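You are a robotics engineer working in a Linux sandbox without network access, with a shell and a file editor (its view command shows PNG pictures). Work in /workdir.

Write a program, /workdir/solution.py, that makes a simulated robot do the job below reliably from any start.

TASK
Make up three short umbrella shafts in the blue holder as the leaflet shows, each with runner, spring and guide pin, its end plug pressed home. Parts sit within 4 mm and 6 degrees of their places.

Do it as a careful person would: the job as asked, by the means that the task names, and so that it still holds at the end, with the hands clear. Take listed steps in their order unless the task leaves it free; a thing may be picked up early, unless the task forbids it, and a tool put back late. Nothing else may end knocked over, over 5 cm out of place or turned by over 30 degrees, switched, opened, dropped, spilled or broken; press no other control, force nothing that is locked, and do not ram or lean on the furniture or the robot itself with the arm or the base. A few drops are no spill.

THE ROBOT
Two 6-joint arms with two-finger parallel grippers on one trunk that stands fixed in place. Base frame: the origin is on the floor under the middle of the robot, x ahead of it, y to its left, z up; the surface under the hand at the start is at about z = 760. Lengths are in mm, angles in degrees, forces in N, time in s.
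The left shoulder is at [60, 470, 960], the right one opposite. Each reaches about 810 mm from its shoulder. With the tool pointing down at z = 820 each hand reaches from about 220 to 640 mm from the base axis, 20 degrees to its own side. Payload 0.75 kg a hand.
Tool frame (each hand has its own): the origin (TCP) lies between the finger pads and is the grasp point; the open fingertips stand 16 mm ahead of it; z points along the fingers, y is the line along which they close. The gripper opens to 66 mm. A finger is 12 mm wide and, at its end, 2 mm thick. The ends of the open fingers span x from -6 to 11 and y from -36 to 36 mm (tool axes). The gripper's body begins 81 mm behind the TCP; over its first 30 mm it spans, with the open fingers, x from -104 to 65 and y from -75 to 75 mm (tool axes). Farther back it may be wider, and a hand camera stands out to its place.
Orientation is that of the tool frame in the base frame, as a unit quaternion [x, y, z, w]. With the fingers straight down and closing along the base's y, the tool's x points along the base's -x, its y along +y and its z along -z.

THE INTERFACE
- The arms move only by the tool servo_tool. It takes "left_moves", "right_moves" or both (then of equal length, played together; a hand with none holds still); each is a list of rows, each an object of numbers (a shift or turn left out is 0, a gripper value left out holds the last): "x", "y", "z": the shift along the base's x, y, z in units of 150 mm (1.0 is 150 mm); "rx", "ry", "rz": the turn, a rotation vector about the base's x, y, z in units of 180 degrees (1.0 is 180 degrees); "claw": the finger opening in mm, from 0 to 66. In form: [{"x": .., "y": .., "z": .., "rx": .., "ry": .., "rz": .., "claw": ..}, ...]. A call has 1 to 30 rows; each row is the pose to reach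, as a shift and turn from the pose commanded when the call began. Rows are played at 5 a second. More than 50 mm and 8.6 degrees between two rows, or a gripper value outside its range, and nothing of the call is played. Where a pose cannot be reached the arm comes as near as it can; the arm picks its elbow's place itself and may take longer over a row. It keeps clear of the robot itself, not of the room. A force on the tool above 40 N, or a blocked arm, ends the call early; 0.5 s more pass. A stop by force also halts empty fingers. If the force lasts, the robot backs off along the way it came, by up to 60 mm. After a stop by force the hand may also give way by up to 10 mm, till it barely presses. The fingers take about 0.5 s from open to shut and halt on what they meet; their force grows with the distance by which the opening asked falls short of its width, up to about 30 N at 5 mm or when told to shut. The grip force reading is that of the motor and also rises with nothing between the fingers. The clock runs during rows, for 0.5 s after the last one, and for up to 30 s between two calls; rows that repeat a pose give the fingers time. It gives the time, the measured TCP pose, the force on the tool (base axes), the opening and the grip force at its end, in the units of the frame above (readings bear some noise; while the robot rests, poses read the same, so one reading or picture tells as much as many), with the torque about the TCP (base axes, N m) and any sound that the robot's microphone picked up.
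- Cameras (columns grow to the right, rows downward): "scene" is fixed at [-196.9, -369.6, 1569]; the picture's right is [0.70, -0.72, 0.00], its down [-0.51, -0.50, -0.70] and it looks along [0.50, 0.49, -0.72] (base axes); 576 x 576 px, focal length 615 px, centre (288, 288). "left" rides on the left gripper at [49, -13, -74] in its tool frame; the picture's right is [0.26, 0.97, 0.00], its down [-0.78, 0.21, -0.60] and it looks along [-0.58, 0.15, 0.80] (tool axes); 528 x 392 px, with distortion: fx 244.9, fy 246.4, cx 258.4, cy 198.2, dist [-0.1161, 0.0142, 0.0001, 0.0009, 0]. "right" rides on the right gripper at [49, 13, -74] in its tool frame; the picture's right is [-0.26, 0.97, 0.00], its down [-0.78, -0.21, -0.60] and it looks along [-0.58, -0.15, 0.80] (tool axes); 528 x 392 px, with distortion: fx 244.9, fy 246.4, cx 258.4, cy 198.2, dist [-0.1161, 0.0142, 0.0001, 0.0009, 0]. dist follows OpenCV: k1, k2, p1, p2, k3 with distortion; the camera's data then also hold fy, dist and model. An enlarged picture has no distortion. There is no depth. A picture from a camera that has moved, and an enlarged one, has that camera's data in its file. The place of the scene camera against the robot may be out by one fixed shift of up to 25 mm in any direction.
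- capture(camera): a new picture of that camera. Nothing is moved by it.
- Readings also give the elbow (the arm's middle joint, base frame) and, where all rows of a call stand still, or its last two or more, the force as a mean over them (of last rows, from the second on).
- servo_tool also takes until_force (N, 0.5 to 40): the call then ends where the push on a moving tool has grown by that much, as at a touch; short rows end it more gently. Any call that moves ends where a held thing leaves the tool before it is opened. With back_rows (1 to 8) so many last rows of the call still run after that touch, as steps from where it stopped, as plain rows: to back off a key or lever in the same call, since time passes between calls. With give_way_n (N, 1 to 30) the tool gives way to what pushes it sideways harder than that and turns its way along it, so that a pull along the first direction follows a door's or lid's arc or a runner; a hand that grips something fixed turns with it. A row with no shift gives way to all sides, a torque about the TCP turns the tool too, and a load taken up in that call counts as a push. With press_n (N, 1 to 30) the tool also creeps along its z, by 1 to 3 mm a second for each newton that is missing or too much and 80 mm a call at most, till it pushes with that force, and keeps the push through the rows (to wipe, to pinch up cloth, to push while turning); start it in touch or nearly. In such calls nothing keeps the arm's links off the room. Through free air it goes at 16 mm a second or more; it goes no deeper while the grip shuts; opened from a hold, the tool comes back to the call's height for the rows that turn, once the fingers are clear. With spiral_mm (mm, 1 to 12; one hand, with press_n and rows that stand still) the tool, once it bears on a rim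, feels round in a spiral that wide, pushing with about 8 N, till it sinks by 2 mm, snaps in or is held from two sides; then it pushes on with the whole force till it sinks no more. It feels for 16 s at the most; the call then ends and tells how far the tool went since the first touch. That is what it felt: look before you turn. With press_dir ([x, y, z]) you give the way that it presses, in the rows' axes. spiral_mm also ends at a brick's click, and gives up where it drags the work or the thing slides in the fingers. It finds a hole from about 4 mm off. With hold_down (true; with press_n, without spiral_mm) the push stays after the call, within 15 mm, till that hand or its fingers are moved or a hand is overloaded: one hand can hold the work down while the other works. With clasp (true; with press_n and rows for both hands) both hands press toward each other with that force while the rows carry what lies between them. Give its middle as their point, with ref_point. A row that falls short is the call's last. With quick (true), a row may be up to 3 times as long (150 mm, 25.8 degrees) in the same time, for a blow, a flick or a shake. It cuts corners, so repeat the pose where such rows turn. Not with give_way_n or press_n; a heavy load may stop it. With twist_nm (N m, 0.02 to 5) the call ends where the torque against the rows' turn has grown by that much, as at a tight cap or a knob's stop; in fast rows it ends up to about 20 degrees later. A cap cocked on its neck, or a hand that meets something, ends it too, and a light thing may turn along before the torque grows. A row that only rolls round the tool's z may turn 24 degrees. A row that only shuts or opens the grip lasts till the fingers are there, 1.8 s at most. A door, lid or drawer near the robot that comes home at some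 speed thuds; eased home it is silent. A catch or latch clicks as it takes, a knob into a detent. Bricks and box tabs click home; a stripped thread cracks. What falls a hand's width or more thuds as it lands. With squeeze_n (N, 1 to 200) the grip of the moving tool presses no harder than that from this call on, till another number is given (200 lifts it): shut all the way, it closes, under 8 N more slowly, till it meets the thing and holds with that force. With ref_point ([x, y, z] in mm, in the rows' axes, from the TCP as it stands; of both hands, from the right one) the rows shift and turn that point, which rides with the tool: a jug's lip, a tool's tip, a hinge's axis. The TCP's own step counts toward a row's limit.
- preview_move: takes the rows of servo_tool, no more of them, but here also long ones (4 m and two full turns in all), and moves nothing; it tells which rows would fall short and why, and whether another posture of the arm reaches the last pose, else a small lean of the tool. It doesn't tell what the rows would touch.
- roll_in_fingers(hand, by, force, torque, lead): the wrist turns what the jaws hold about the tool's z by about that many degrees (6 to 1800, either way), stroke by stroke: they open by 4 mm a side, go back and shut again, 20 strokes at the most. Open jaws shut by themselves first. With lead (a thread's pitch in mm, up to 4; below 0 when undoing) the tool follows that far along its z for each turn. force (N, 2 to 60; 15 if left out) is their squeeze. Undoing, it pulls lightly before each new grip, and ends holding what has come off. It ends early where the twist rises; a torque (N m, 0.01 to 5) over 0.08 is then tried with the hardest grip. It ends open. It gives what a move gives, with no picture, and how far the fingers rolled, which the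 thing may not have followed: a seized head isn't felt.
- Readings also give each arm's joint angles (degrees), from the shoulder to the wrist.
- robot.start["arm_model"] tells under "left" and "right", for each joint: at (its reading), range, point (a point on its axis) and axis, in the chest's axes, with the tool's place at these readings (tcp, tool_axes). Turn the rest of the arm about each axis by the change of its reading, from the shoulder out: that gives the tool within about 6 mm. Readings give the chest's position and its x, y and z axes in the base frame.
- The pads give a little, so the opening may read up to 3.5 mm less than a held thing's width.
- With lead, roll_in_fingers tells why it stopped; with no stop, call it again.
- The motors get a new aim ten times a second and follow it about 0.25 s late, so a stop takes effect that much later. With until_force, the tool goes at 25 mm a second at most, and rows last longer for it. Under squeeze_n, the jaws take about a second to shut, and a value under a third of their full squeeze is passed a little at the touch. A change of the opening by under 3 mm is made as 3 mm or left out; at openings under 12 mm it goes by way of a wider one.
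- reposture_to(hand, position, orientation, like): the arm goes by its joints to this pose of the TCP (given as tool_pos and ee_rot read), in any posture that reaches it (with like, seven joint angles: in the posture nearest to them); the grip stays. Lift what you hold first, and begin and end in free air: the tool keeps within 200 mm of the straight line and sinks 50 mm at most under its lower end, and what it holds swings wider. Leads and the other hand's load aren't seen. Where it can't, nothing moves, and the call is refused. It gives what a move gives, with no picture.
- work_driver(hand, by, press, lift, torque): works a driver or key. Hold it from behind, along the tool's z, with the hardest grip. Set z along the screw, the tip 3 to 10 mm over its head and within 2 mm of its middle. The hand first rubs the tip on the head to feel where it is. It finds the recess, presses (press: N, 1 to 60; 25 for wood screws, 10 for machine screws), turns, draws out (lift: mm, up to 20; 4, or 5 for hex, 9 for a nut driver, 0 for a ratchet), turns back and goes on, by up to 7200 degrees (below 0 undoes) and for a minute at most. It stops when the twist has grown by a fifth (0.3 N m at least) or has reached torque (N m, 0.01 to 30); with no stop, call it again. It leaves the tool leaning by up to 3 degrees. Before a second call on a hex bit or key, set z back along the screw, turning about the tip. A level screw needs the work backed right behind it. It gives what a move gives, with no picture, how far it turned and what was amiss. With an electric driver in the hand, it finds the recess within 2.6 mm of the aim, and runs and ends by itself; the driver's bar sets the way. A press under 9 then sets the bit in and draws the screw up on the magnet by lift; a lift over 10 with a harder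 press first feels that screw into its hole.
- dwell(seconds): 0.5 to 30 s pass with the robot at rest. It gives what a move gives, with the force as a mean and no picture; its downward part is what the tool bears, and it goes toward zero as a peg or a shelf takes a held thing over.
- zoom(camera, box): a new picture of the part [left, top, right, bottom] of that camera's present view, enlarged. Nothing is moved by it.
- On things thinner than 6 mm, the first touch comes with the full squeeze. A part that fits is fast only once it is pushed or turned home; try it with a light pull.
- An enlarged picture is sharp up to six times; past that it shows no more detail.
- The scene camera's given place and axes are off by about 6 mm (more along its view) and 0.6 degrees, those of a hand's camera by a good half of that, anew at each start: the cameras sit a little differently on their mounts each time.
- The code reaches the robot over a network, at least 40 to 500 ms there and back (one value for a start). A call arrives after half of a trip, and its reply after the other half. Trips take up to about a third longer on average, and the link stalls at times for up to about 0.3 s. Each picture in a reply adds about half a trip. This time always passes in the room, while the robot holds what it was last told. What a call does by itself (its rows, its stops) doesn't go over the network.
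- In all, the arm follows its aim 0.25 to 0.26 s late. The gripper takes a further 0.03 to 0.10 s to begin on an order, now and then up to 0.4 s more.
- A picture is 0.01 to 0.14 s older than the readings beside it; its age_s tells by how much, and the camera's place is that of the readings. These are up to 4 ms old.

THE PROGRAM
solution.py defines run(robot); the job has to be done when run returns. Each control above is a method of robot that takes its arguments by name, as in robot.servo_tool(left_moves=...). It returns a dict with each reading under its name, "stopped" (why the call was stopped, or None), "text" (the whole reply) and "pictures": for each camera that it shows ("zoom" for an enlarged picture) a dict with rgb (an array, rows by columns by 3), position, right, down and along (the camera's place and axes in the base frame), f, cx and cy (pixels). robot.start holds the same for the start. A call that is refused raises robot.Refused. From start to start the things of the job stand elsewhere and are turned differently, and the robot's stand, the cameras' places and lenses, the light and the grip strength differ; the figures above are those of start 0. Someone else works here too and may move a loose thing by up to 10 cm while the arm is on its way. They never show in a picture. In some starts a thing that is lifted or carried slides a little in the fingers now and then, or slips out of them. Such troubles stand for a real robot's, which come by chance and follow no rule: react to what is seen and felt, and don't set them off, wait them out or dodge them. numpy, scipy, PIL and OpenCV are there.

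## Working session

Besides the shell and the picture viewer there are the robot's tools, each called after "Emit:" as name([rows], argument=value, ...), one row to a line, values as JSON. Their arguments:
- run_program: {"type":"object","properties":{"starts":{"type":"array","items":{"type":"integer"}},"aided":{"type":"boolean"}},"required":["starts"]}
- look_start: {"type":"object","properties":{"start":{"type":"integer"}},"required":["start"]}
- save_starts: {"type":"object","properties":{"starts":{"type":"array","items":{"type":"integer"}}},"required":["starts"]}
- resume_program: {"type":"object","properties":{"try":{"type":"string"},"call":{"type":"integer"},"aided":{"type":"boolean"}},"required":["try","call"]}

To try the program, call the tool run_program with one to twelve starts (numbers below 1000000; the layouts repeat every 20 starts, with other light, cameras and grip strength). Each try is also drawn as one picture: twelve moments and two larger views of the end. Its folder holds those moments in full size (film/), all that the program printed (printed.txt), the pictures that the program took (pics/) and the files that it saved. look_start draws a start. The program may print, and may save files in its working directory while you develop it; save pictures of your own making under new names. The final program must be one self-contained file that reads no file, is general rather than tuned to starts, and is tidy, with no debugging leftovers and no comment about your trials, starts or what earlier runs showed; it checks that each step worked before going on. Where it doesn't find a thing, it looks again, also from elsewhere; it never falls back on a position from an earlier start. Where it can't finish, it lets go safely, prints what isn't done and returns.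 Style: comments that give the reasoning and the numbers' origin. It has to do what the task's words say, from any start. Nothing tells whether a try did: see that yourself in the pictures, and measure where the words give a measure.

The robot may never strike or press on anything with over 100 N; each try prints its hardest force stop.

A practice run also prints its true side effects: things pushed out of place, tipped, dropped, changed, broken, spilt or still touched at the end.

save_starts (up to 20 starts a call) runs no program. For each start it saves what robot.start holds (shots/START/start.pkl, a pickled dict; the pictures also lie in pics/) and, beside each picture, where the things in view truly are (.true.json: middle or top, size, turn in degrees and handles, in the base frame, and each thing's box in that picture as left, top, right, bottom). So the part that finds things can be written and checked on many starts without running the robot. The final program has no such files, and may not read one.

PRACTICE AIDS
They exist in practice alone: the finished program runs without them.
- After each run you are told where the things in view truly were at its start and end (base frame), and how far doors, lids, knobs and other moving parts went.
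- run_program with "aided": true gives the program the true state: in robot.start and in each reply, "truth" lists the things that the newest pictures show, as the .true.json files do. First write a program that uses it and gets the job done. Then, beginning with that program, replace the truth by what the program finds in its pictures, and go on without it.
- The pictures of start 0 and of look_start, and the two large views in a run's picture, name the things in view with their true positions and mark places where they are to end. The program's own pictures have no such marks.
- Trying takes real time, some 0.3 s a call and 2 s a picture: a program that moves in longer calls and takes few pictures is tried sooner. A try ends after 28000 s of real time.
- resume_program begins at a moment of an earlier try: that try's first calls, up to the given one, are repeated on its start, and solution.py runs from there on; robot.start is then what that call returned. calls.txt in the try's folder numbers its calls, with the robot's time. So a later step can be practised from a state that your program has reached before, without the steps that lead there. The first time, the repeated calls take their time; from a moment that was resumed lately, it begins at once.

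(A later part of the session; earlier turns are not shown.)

Emit:
run_program(starts=[20,21,23,24,25,28,30,31], aided=true)

```text
start 20: the program crashed; ended at 243 s after 86 calls; force stops 0; side effects: none; picture: runs/018_start20/film.png
truly, at the start (base frame, mm): short shaft middle [266.0, 257.0, 780.0], turned -4.0 degrees; wide runner middle [348.0, 98.0, 776.0], turned 176.0 degrees; short spring middle [283.0, -237.0, 780.0], turned 5.0 degrees; white guide pin middle [411.0, -139.0, 790.0], turned -84.0 degrees; short shaft middle [303.0, 254.0, 780.0], turned -4.0 degrees; wide runner middle [349.0, 17.0, 776.0], turned 81.0 degrees; short spring middle [320.0, -233.0, 780.0], turned 5.0 degrees; white guide pin middle [416.0, -183.0, 790.0], turned -84.0 degrees; short shaft middle [340.0, 252.0, 780.0], turned -4.0 degrees; wide runner middle [334.0, -77.0, 776.0], turned -177.0 degrees; short spring middle [357.0, -230.0, 780.0], turned 5.0 degrees; white guide pin middle [420.0, -228.0, 790.0], turned -84.0 degrees; grey end plug middle [264.0, 119.0, 769.0], turned 133.0 degrees; grey end plug middle [308.0, 3.0, 769.0], turned -171.0 degrees; grey end plug middle [282.0, -138.0, 769.0], turned -179.0 degrees; wooden plug block middle [272.0, 30.0, 768.0], turned -90.0 degrees
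truly, at the end (base frame, mm): short shaft middle [266.0, 257.0, 780.0], turned -4.0 degrees; wide runner middle [348.0, 98.0, 776.0], turned 176.0 degrees; short spring middle [283.0, -237.0, 780.0], turned 5.0 degrees; white guide pin middle [411.0, -139.0, 790.0], turned -84.0 degrees; short shaft middle [303.0, 254.0, 780.0], turned -4.0 degrees; wide runner middle [349.0, 17.0, 776.0], turned 81.0 degrees; short spring middle [320.0, -233.0, 780.0], turned 5.0 degrees; white guide pin middle [416.0, -183.0, 790.0], turned -84.0 degrees; short shaft middle [340.0, 252.0, 780.0], turned -4.0 degrees; wide runner middle [334.0, -77.0, 776.0], turned -177.0 degrees; short spring middle [357.0, -230.0, 780.0], turned 5.0 degrees; white guide pin middle [420.0, -228.0, 790.0], turned -84.0 degrees; grey end plug middle [264.0, 119.0, 769.0], turned 133.0 degrees; grey end plug middle [308.0, 3.0, 769.0], turned -171.0 degrees; grey end plug middle [282.0, -138.0, 769.0], turned -179.0 degrees; wooden spring rest middle [320.0, -233.0, 771.0], turned -85.0 degrees
Traceback (most recent call last):
  File "solution.py", line 1841, in run
    job = Job(robot); job.start(); SAY('started')
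                      ~~~~~~~~~^^
  File "solution.py", line 1676, in start
    parts = find_parts(chart, views, shape, 3, seen)
  File "solution.py", line 1244, in find_parts
    fit = fit_either_way(shape, T, [view for view in views if view.shows(T[None, :3, 3])[0]], others)
  File "solution.py", line 1229, in fit_either_way
    first = fitted(T)
  File "solution.py", line 1226, in fitted
    fit = fit_shape(shape, levelled(start), [3, 3, 3] + [min(0.3, 8 / shape.length)] * 3, views, others)
  File "solution.py", line 773, in fit_shape
    profiles = [edge_profiles(shape, shifted(T, d), view, reach, others) for view, d in zip(views, shifts)]
                ~~~~~~~~~~~~~^^^^^^^^^^^^^^^^^^^^^^^^^^^^^^^^^^^^^^^^^^^
  File "solution.py", line 741, in edge_profiles
    score = contrast / (contrast + 14) * (0.15 + 0.85 * cv2.dilate(look, np.ones((1, 5), np.uint8)))
            ~~~~~~~~~~~~~~~~~~~~~~~~~~~^~~~~~~~~~~~~~~~~~~~~~~~~~~~~~~~~~~~~~~~~~~~~~~~~~~~~~~~~~~~~
ValueError: operands could not be broadcast together with shapes (283,25) (283,25,4)

start 21: the program crashed; ended at 278 s after 89 calls; force stops 0; side effects: none; picture: runs/018_start21/film.png
truly, at the start (base frame, mm): short shaft middle [269.0, 266.0, 780.0], turned 0.0 degrees; wide runner middle [323.0, 149.0, 776.0], turned 30.0 degrees; short spring middle [279.0, -217.0, 780.0], turned -14.0 degrees; white guide pin middle [429.0, -126.0, 790.0], turned -90.0 degrees; short shaft middle [306.0, 266.0, 780.0], turned 0.0 degrees; wide runner middle [470.0, 56.0, 776.0], turned -54.0 degrees; short spring middle [315.0, -225.0, 780.0], turned -14.0 degrees; white guide pin middle [429.0, -171.0, 790.0], turned -90.0 degrees; short shaft middle [343.0, 265.0, 780.0], turned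 0.0 degrees; wide runner middle [327.0, 9.0, 776.0], turned -76.0 degrees; short spring middle [351.0, -234.0, 780.0], turned -14.0 degrees; white guide pin middle [429.0, -216.0, 790.0], turned -90.0 degrees; grey end plug middle [351.0, 74.0, 769.0], turned -6.0 degrees; grey end plug middle [341.0, 34.0, 769.0], turned -16.0 degrees; grey end plug middle [366.0, -40.0, 771.0], turned 151.0 degrees; wooden spring rest middle [315.0, -225.0, 771.0], turned -104.0 degrees
truly, at the end (base frame, mm): short shaft middle [269.0, 266.0, 780.0], turned 0.0 degrees; wide runner middle [323.0, 149.0, 776.0], turned 30.0 degrees; short spring middle [279.0, -217.0, 780.0], turned -14.0 degrees; white guide pin middle [429.0, -126.0, 790.0], turned -90.0 degrees; short shaft middle [306.0, 266.0, 780.0], turned 0.0 degrees; wide runner middle [470.0, 56.0, 776.0], turned -54.0 degrees; short spring middle [315.0, -225.0, 780.0], turned -14.0 degrees; white guide pin middle [429.0, -171.0, 790.0], turned -90.0 degrees; short shaft middle [343.0, 265.0, 780.0], turned 0.0 degrees; wide runner middle [327.0, 9.0, 776.0], turned -76.0 degrees; short spring middle [351.0, -234.0, 780.0], turned -14.0 degrees; white guide pin middle [429.0, -216.0, 790.0], turned -90.0 degrees; grey end plug middle [351.0, 74.0, 769.0], turned -6.0 degrees; grey end plug middle [341.0, 34.0, 769.0], turned -16.0 degrees; grey end plug middle [366.0, -40.0, 771.0], turned 151.0 degrees; wooden spring rest middle [315.0, -225.0, 771.0], turned -104.0 degrees
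Traceback (most recent call last):
  File "solution.py", line 1841, in run
    job = Job(robot); job.start(); SAY('started')
                      ~~~~~~~~~^^
  File "solution.py", line 1676, in start
    parts = find_parts(chart, views, shape, 3, seen)
  File "solution.py", line 1244, in find_parts
    fit = fit_either_way(shape, T, [view for view in views if view.shows(T[None, :3, 3])[0]], others)
  File "solution.py", line 1229, in fit_either_way
    first = fitted(T)
  File "solution.py", line 1226, in fitted
    fit = fit_shape(shape, levelled(start), [3, 3, 3] + [min(0.3, 8 / shape.length)] * 3, views, others)
  File "solution.py", line 773, in fit_shape
    profiles = [edge_profiles(shape, shifted(T, d), view, reach, others) for view, d in zip(views, shifts)]
                ~~~~~~~~~~~~~^^^^^^^^^^^^^^^^^^^^^^^^^^^^^^^^^^^^^^^^^^^
  File "solution.py", line 741, in edge_profiles
    score = contrast / (contrast + 14) * (0.15 + 0.85 * cv2.dilate(look, np.ones((1, 5), np.uint8)))
            ~~~~~~~~~~~~~~~~~~~~~~~~~~~^~~~~~~~~~~~~~~~~~~~~~~~~~~~~~~~~~~~~~~~~~~~~~~~~~~~~~~~~~~~~
ValueError: operands could not be broadcast together with shapes (177,25) (177,25,4)

start 23: the program crashed; ended at 300 s after 94 calls; force stops 0; side effects: none; picture: runs/018_start23/film.png
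truly, at the start (base frame, mm): short shaft middle [266.0, 180.0, 780.0], turned 3.0 degrees; wide runner middle [345.0, 45.0, 776.0], turned -98.0 degrees; short spring middle [286.0, -328.0, 780.0], turned 8.0 degrees; white guide pin middle [444.0, -262.0, 790.0], turned -95.0 degrees; short shaft middle [303.0, 183.0, 780.0], turned 3.0 degrees; wide runner middle [349.0, -69.0, 776.0], turned -100.0 degrees; short spring middle [322.0, -323.0, 780.0], turned 8.0 degrees; white guide pin middle [439.0, -306.0, 790.0], turned -95.0 degrees; short shaft middle [340.0, 185.0, 780.0], turned 3.0 degrees; wide runner middle [402.0, -211.0, 776.0], turned -90.0 degrees; short spring middle [359.0, -318.0, 780.0], turned 8.0 degrees; white guide pin middle [435.0, -351.0, 790.0], turned -95.0 degrees; grey end plug middle [258.0, 37.0, 769.0], turned 146.0 degrees; grey end plug middle [269.0, -67.0, 778.0], turned -80.0 degrees; grey end plug middle [334.0, -167.0, 769.0], turned 167.0 degrees; wooden plug block middle [269.0, -67.0, 768.0], turned -80.0 degrees
truly, at the end (base frame, mm): short shaft middle [266.0, 180.0, 780.0], turned 3.0 degrees; wide runner middle [345.0, 45.0, 776.0], turned -98.0 degrees; short spring middle [286.0, -328.0, 780.0], turned 8.0 degrees; white guide pin middle [444.0, -262.0, 790.0], turned -95.0 degrees; short shaft middle [303.0, 183.0, 780.0], turned 3.0 degrees; wide runner middle [349.0, -69.0, 776.0], turned -100.0 degrees; short spring middle [322.0, -323.0, 780.0], turned 8.0 degrees; white guide pin middle [439.0, -306.0, 790.0], turned -95.0 degrees; short shaft middle [340.0, 185.0, 780.0], turned 3.0 degrees; wide runner middle [402.0, -211.0, 776.0], turned -90.0 degrees; short spring middle [359.0, -318.0, 780.0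], turned 8.0 degrees; white guide pin middle [435.0, -351.0, 790.0], turned -95.0 degrees; grey end plug middle [258.0, 37.0, 769.0], turned 146.0 degrees; grey end plug middle [269.0, -67.0, 778.0], turned -80.0 degrees; grey end plug middle [334.0, -167.0, 769.0], turned 167.0 degrees; wooden spring rest middle [322.0, -323.0, 771.0], turned -82.0 degrees
Traceback (most recent call last):
  File "solution.py", line 1841, in run
    job = Job(robot); job.start(); SAY('started')
                      ~~~~~~~~~^^
  File "solution.py", line 1676, in start
    parts = find_parts(chart, views, shape, 3, seen)
  File "solution.py", line 1244, in find_parts
    fit = fit_either_way(shape, T, [view for view in views if view.shows(T[None, :3, 3])[0]], others)
  File "solution.py", line 1229, in fit_either_way
    first = fitted(T)
  File "solution.py", line 1226, in fitted
    fit = fit_shape(shape, levelled(start), [3, 3, 3] + [min(0.3, 8 / shape.length)] * 3, views, others)
  File "solution.py", line 773, in fit_shape
    profiles = [edge_profiles(shape, shifted(T, d), view, reach, others) for view, d in zip(views, shifts)]
                ~~~~~~~~~~~~~^^^^^^^^^^^^^^^^^^^^^^^^^^^^^^^^^^^^^^^^^^^
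  File "solution.py", line 741, in edge_profiles
    score = contrast / (contrast + 14) * (0.15 + 0.85 * cv2.dilate(look, np.ones((1, 5), np.uint8)))
            ~~~~~~~~~~~~~~~~~~~~~~~~~~~^~~~~~~~~~~~~~~~~~~~~~~~~~~~~~~~~~~~~~~~~~~~~~~~~~~~~~~~~~~~~
ValueError: operands could not be broadcast together with shapes (179,25) (179,25,4)

start 24: the program crashed; ended at 232 s after 81 calls; force stops 0; side effects: none; picture: runs/018_start24/film.png
truly, at the start (base frame, mm): short shaft middle [322.0, 335.0, 780.0], turned -1.0 degrees; wide runner middle [317.0, 199.0, 776.0], turned 86.0 degrees; short spring middle [327.0, -117.0, 780.0], turned -5.0 degrees; white guide pin middle [459.0, -65.0, 790.0], turned -82.0 degrees; short shaft middle [359.0, 335.0, 780.0], turned -1.0 degrees; wide runner middle [393.0, 127.0, 776.0], turned -104.0 degrees; short spring middle [364.0, -120.0, 780.0], turned -5.0 degrees; white guide pin middle [465.0, -109.0, 790.0], turned -82.0 degrees; short shaft middle [396.0, 334.0, 780.0], turned -1.0 degrees; wide runner middle [406.0, 7.0, 776.0], turned 59.0 degrees; short spring middle [401.0, -123.0, 780.0], turned -5.0 degrees; white guide pin middle [472.0, -154.0, 790.0], turned -82.0 degrees; grey end plug middle [396.0, 217.0, 769.0], turned -46.0 degrees; grey end plug middle [337.0, 88.0, 778.0], turned -86.0 degrees; grey end plug middle [318.0, -22.0, 769.0], turned -131.0 degrees; leaflet middle [537.0, 430.0, 893.0], turned -93.0 degrees
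truly, at the end (base frame, mm): short shaft middle [322.0, 335.0, 780.0], turned -1.0 degrees; wide runner middle [317.0, 199.0, 776.0], turned 86.0 degrees; short spring middle [327.0, -117.0, 780.0], turned -5.0 degrees; white guide pin middle [459.0, -65.0, 790.0], turned -82.0 degrees; short shaft middle [359.0, 335.0, 780.0], turned -1.0 degrees; wide runner middle [393.0, 127.0, 776.0], turned -104.0 degrees; short spring middle [364.0, -120.0, 780.0], turned -5.0 degrees; white guide pin middle [465.0, -109.0, 790.0], turned -82.0 degrees; short shaft middle [396.0, 334.0, 780.0], turned -1.0 degrees; wide runner middle [406.0, 7.0, 776.0], turned 59.0 degrees; short spring middle [401.0, -123.0, 780.0], turned -5.0 degrees; white guide pin middle [472.0, -154.0, 790.0], turned -82.0 degrees; grey end plug middle [396.0, 217.0, 769.0], turned -46.0 degrees; grey end plug middle [337.0, 88.0, 778.0], turned -86.0 degrees; grey end plug middle [318.0, -22.0, 769.0], turned -131.0 degrees; wooden spring rest middle [364.0, -120.0, 771.0], turned -95.0 degrees
Traceback (most recent call last):
  File "solution.py", line 1841, in run
    job = Job(robot); job.start(); SAY('started')
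                      ~~~~~~~~~^^
  File "solution.py", line 1676, in start
    parts = find_parts(chart, views, shape, 3, seen)
  File "solution.py", line 1244, in find_parts
    fit = fit_either_way(shape, T, [view for view in views if view.shows(T[None, :3, 3])[0]], others)
  File "solution.py", line 1229, in fit_either_way
    first = fitted(T)
  File "solution.py", line 1226, in fitted
    fit = fit_shape(shape, levelled(start), [3, 3, 3] + [min(0.3, 8 / shape.length)] * 3, views, others)
  File "solution.py", line 773, in fit_shape
    profiles = [edge_profiles(shape, shifted(T, d), view, reach, others) for view, d in zip(views, shifts)]
                ~~~~~~~~~~~~~^^^^^^^^^^^^^^^^^^^^^^^^^^^^^^^^^^^^^^^^^^^
  File "solution.py", line 741, in edge_profiles
    score = contrast / (contrast + 14) * (0.15 + 0.85 * cv2.dilate(look, np.ones((1, 5), np.uint8)))
            ~~~~~~~~~~~~~~~~~~~~~~~~~~~^~~~~~~~~~~~~~~~~~~~~~~~~~~~~~~~~~~~~~~~~~~~~~~~~~~~~~~~~~~~~
ValueError: operands could not be broadcast together with shapes (46,25) (46,25,4)

start 25: the program crashed; ended at 254 s after 88 calls; force stops 0; side effects: none; picture: runs/018_start25/film.png
truly, at the start (base frame, mm): short shaft middle [263.0, 260.0, 780.0], turned -2.0 degrees; wide runner middle [336.0, 83.0, 776.0], turned -52.0 degrees; short spring middle [280.0, -177.0, 780.0], turned 5.0 degrees; white guide pin middle [437.0, -111.0, 790.0], turned -90.0 degrees; short shaft middle [300.0, 259.0, 780.0], turned -2.0 degrees; wide runner middle [321.0, -5.0, 776.0], turned -107.0 degrees; short spring middle [316.0, -174.0, 780.0], turned 5.0 degrees; white guide pin middle [437.0, -156.0, 790.0], turned -90.0 degrees; short shaft middle [337.0, 257.0, 780.0], turned -2.0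 degrees; wide runner middle [310.0, -57.0, 776.0], turned -30.0 degrees; short spring middle [353.0, -171.0, 780.0], turned 5.0 degrees; white guide pin middle [437.0, -201.0, 790.0], turned -90.0 degrees; grey end plug middle [258.0, 140.0, 778.0], turned -81.0 degrees; grey end plug middle [265.0, 95.0, 778.0], turned -81.0 degrees; grey end plug middle [240.0, -42.0, 769.0], turned 173.0 degrees; wooden plug block middle [265.0, 95.0, 768.0], turned -81.0 degrees
truly, at the end (base frame, mm): short shaft middle [263.0, 260.0, 780.0], turned -2.0 degrees; wide runner middle [336.0, 83.0, 776.0], turned -52.0 degrees; short spring middle [280.0, -177.0, 780.0], turned 5.0 degrees; white guide pin middle [437.0, -111.0, 790.0], turned -90.0 degrees; short shaft middle [300.0, 259.0, 780.0], turned -2.0 degrees; wide runner middle [321.0, -5.0, 776.0], turned -107.0 degrees; short spring middle [316.0, -174.0, 780.0], turned 5.0 degrees; white guide pin middle [437.0, -156.0, 790.0], turned -90.0 degrees; short shaft middle [337.0, 257.0, 780.0], turned -2.0 degrees; wide runner middle [310.0, -57.0, 776.0], turned -30.0 degrees; short spring middle [353.0, -171.0, 780.0], turned 5.0 degrees; white guide pin middle [437.0, -201.0, 790.0], turned -90.0 degrees; grey end plug middle [258.0, 140.0, 778.0], turned -81.0 degrees; grey end plug middle [265.0, 95.0, 778.0], turned -81.0 degrees; grey end plug middle [240.0, -42.0, 769.0], turned 173.0 degrees; wooden spring rest middle [316.0, -174.0, 771.0], turned -85.0 degrees
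Traceback (most recent call last):
  File "solution.py", line 1841, in run
    job = Job(robot); job.start(); SAY('started')
                      ~~~~~~~~~^^
  File "solution.py", line 1676, in start
    parts = find_parts(chart, views, shape, 3, seen)
  File "solution.py", line 1244, in find_parts
    fit = fit_either_way(shape, T, [view for view in views if view.shows(T[None, :3, 3])[0]], others)
  File "solution.py", line 1229, in fit_either_way
    first = fitted(T)
  File "solution.py", line 1226, in fitted
    fit = fit_shape(shape, levelled(start), [3, 3, 3] + [min(0.3, 8 / shape.length)] * 3, views, others)
  File "solution.py", line 773, in fit_shape
    profiles = [edge_profiles(shape, shifted(T, d), view, reach, others) for view, d in zip(views, shifts)]
                ~~~~~~~~~~~~~^^^^^^^^^^^^^^^^^^^^^^^^^^^^^^^^^^^^^^^^^^^
  File "solution.py", line 741, in edge_profiles
    score = contrast / (contrast + 14) * (0.15 + 0.85 * cv2.dilate(look, np.ones((1, 5), np.uint8)))
            ~~~~~~~~~~~~~~~~~~~~~~~~~~~^~~~~~~~~~~~~~~~~~~~~~~~~~~~~~~~~~~~~~~~~~~~~~~~~~~~~~~~~~~~~
ValueError: operands could not be broadcast together with shapes (147,25) (147,25,4)

start 28: the program crashed; ended at 241 s after 84 calls; force stops 0; side effects: none; picture: runs/018_start28/film.png
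truly, at the start (base frame, mm): short shaft middle [269.0, 296.0, 780.0], turned -1.0 degrees; wide runner middle [342.0, 80.0, 776.0], turned -179.0 degrees; short spring middle [253.0, -203.0, 780.0], turned 2.0 degrees; white guide pin middle [426.0, -142.0, 790.0], turned -102.0 degrees; short shaft middle [306.0, 296.0, 780.0], turned -1.0 degrees; wide runner middle [336.0, 33.0, 776.0], turned -91.0 degrees; short spring middle [290.0, -202.0, 780.0], turned 2.0 degrees; white guide pin middle [417.0, -186.0, 790.0], turned -102.0 degrees; short shaft middle [343.0, 295.0, 780.0], turned -1.0 degrees; wide runner middle [333.0, -23.0, 776.0], turned 119.0 degrees; short spring middle [327.0, -201.0, 780.0], turned 2.0 degrees; white guide pin middle [408.0, -231.0, 790.0], turned -102.0 degrees; grey end plug middle [349.0, 185.0, 769.0], turned 15.0 degrees; grey end plug middle [261.0, 66.0, 778.0], turned -93.0 degrees; grey end plug middle [340.0, -81.0, 769.0], turned 178.0 degrees; leaflet middle [493.0, 370.0, 893.0], turned -90.0 degrees
truly, at the end (base frame, mm): short shaft middle [269.0, 296.0, 780.0], turned -1.0 degrees; wide runner middle [342.0, 80.0, 776.0], turned -179.0 degrees; short spring middle [253.0, -203.0, 780.0], turned 2.0 degrees; white guide pin middle [426.0, -142.0, 790.0], turned -102.0 degrees; short shaft middle [306.0, 296.0, 780.0], turned -1.0 degrees; wide runner middle [336.0, 33.0, 776.0], turned -91.0 degrees; short spring middle [290.0, -202.0, 780.0], turned 2.0 degrees; white guide pin middle [417.0, -186.0, 790.0], turned -102.0 degrees; short shaft middle [343.0, 295.0, 780.0], turned -1.0 degrees; wide runner middle [333.0, -23.0, 776.0], turned 119.0 degrees; short spring middle [327.0, -201.0, 780.0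], turned 2.0 degrees; white guide pin middle [408.0, -231.0, 790.0], turned -102.0 degrees; grey end plug middle [349.0, 185.0, 769.0], turned 15.0 degrees; grey end plug middle [261.0, 66.0, 778.0], turned -93.0 degrees; grey end plug middle [340.0, -81.0, 769.0], turned 178.0 degrees; wooden spring rest middle [290.0, -202.0, 771.0], turned -88.0 degrees
Traceback (most recent call last):
  File "solution.py", line 1841, in run
    job = Job(robot); job.start(); SAY('started')
                      ~~~~~~~~~^^
  File "solution.py", line 1676, in start
    parts = find_parts(chart, views, shape, 3, seen)
  File "solution.py", line 1244, in find_parts
    fit = fit_either_way(shape, T, [view for view in views if view.shows(T[None, :3, 3])[0]], others)
  File "solution.py", line 1229, in fit_either_way
    first = fitted(T)
  File "solution.py", line 1226, in fitted
    fit = fit_shape(shape, levelled(start), [3, 3, 3] + [min(0.3, 8 / shape.length)] * 3, views, others)
  File "solution.py", line 773, in fit_shape
    profiles = [edge_profiles(shape, shifted(T, d), view, reach, others) for view, d in zip(views, shifts)]
                ~~~~~~~~~~~~~^^^^^^^^^^^^^^^^^^^^^^^^^^^^^^^^^^^^^^^^^^^
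  File "solution.py", line 741, in edge_profiles
    score = contrast / (contrast + 14) * (0.15 + 0.85 * cv2.dilate(look, np.ones((1, 5), np.uint8)))
            ~~~~~~~~~~~~~~~~~~~~~~~~~~~^~~~~~~~~~~~~~~~~~~~~~~~~~~~~~~~~~~~~~~~~~~~~~~~~~~~~~~~~~~~~
ValueError: operands could not be broadcast together with shapes (210,25) (210,25,4)

start 30: the program crashed; ended at 281 s after 90 calls; force stops 0; side effects: none; picture: runs/018_start30/film.png
truly, at the start (base frame, mm): short shaft middle [299.0, 264.0, 780.0], turned 4.0 degrees; wide runner middle [535.0, 145.0, 776.0], turned -138.0 degrees; short spring middle [307.0, -141.0, 780.0], turned 4.0 degrees; white guide pin middle [446.0, -89.0, 790.0], turned -91.0 degrees; short shaft middle [336.0, 267.0, 780.0], turned 4.0 degrees; wide runner middle [370.0, 114.0, 776.0], turned -121.0 degrees; short spring middle [343.0, -139.0, 780.0], turned 4.0 degrees; white guide pin middle [445.0, -134.0, 790.0], turned -91.0 degrees; short shaft middle [373.0, 269.0, 780.0], turned 4.0 degrees; wide runner middle [378.0, 28.0, 776.0], turned 74.0 degrees; short spring middle [380.0, -136.0, 780.0], turned 4.0 degrees; white guide pin middle [445.0, -179.0, 790.0], turned -91.0 degrees; grey end plug middle [452.0, 32.0, 777.0], turned -153.0 degrees; grey end plug middle [305.0, 78.0, 778.0], turned -90.0 degrees; grey end plug middle [344.0, -43.0, 769.0], turned 161.0 degrees; wooden spring rest middle [343.0, -139.0, 771.0], turned -86.0 degrees
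truly, at the end (base frame, mm): short shaft middle [299.0, 264.0, 780.0], turned 4.0 degrees; wide runner middle [535.0, 145.0, 776.0], turned -138.0 degrees; short spring middle [307.0, -141.0, 780.0], turned 4.0 degrees; white guide pin middle [446.0, -89.0, 790.0], turned -91.0 degrees; short shaft middle [336.0, 267.0, 780.0], turned 4.0 degrees; wide runner middle [370.0, 114.0, 776.0], turned -121.0 degrees; short spring middle [343.0, -139.0, 780.0], turned 4.0 degrees; white guide pin middle [445.0, -134.0, 790.0], turned -91.0 degrees; short shaft middle [373.0, 269.0, 780.0], turned 4.0 degrees; wide runner middle [378.0, 28.0, 776.0], turned 74.0 degrees; short spring middle [380.0, -136.0, 780.0], turned 4.0 degrees; white guide pin middle [445.0, -179.0, 790.0], turned -91.0 degrees; grey end plug middle [452.0, 32.0, 777.0], turned -153.0 degrees; grey end plug middle [305.0, 78.0, 778.0], turned -90.0 degrees; grey end plug middle [344.0, -43.0, 769.0], turned 161.0 degrees; wooden spring rest middle [343.0, -139.0, 771.0], turned -86.0 degrees
Traceback (most recent call last):
  File "solution.py", line 1841, in run
    job = Job(robot); job.start(); SAY('started')
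                      ~~~~~~~~~^^
  File "solution.py", line 1676, in start
    parts = find_parts(chart, views, shape, 3, seen)
  File "solution.py", line 1244, in find_parts
    fit = fit_either_way(shape, T, [view for view in views if view.shows(T[None, :3, 3])[0]], others)
  File "solution.py", line 1229, in fit_either_way
    first = fitted(T)
  File "solution.py", line 1226, in fitted
    fit = fit_shape(shape, levelled(start), [3, 3, 3] + [min(0.3, 8 / shape.length)] * 3, views, others)
  File "solution.py", line 773, in fit_shape
    profiles = [edge_profiles(shape, shifted(T, d), view, reach, others) for view, d in zip(views, shifts)]
                ~~~~~~~~~~~~~^^^^^^^^^^^^^^^^^^^^^^^^^^^^^^^^^^^^^^^^^^^
  File "solution.py", line 741, in edge_profiles
    score = contrast / (contrast + 14) * (0.15 + 0.85 * cv2.dilate(look, np.ones((1, 5), np.uint8)))
            ~~~~~~~~~~~~~~~~~~~~~~~~~~~^~~~~~~~~~~~~~~~~~~~~~~~~~~~~~~~~~~~~~~~~~~~~~~~~~~~~~~~~~~~~
ValueError: operands could not be broadcast together with shapes (283,25) (283,25,4)

start 31: the program crashed; ended at 241 s after 84 calls; force stops 0; side effects: none; picture: runs/018_start31/film.png
truly, at the start (base frame, mm): short shaft middle [332.0, 341.0, 780.0], turned 5.0 degrees; wide runner middle [501.0, 171.0, 776.0], turned -24.0 degrees; short spring middle [311.0, -108.0, 780.0], turned 1.0 degrees; white guide pin middle [449.0, -93.0, 790.0], turned -84.0 degrees; short shaft middle [369.0, 345.0, 780.0], turned 5.0 degrees; wide runner middle [341.0, 57.0, 776.0], turned -121.0 degrees; short spring middle [348.0, -107.0, 780.0], turned 1.0 degrees; white guide pin middle [454.0, -138.0, 790.0], turned -84.0 degrees; short shaft middle [405.0, 348.0, 780.0], turned 5.0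 degrees; wide runner middle [458.0, -37.0, 776.0], turned 90.0 degrees; short spring middle [385.0, -106.0, 780.0], turned 1.0 degrees; white guide pin middle [458.0, -183.0, 790.0], turned -84.0 degrees; grey end plug middle [339.0, 156.0, 769.0], turned -103.0 degrees; grey end plug middle [400.0, 180.0, 778.0], turned -88.0 degrees; grey end plug middle [337.0, 7.0, 769.0], turned 107.0 degrees; wooden spring rest middle [348.0, -107.0, 771.0], turned -89.0 degrees
truly, at the end (base frame, mm): short shaft middle [332.0, 341.0, 780.0], turned 5.0 degrees; wide runner middle [501.0, 171.0, 776.0], turned -24.0 degrees; short spring middle [311.0, -108.0, 780.0], turned 1.0 degrees; white guide pin middle [449.0, -93.0, 790.0], turned -84.0 degrees; short shaft middle [369.0, 345.0, 780.0], turned 5.0 degrees; wide runner middle [341.0, 57.0, 776.0], turned -121.0 degrees; short spring middle [348.0, -107.0, 780.0], turned 1.0 degrees; white guide pin middle [454.0, -138.0, 790.0], turned -84.0 degrees; short shaft middle [405.0, 348.0, 780.0], turned 5.0 degrees; wide runner middle [458.0, -37.0, 776.0], turned 90.0 degrees; short spring middle [385.0, -106.0, 780.0], turned 1.0 degrees; white guide pin middle [458.0, -183.0, 790.0], turned -84.0 degrees; grey end plug middle [339.0, 156.0, 769.0], turned -103.0 degrees; grey end plug middle [400.0, 180.0, 778.0], turned -88.0 degrees; grey end plug middle [337.0, 7.0, 769.0], turned 107.0 degrees; wooden guide block middle [455.0, -138.0, 772.0], turned -84.0 degrees
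Traceback (most recent call last):
  File "solution.py", line 1841, in run
    job = Job(robot); job.start(); SAY('started')
                      ~~~~~~~~~^^
  File "solution.py", line 1676, in start
    parts = find_parts(chart, views, shape, 3, seen)
  File "solution.py", line 1244, in find_parts
    fit = fit_either_way(shape, T, [view for view in views if view.shows(T[None, :3, 3])[0]], others)
  File "solution.py", line 1229, in fit_either_way
    first = fitted(T)
  File "solution.py", line 1226, in fitted
    fit = fit_shape(shape, levelled(start), [3, 3, 3] + [min(0.3, 8 / shape.length)] * 3, views, others)
  File "solution.py", line 773, in fit_shape
    profiles = [edge_profiles(shape, shifted(T, d), view, reach, others) for view, d in zip(views, shifts)]
                ~~~~~~~~~~~~~^^^^^^^^^^^^^^^^^^^^^^^^^^^^^^^^^^^^^^^^^^^
  File "solution.py", line 741, in edge_profiles
    score = contrast / (contrast + 14) * (0.15 + 0.85 * cv2.dilate(look, np.ones((1, 5), np.uint8)))
            ~~~~~~~~~~~~~~~~~~~~~~~~~~~^~~~~~~~~~~~~~~~~~~~~~~~~~~~~~~~~~~~~~~~~~~~~~~~~~~~~~~~~~~~~
ValueError: operands could not be broadcast together with shapes (80,25) (80,25,4)
```

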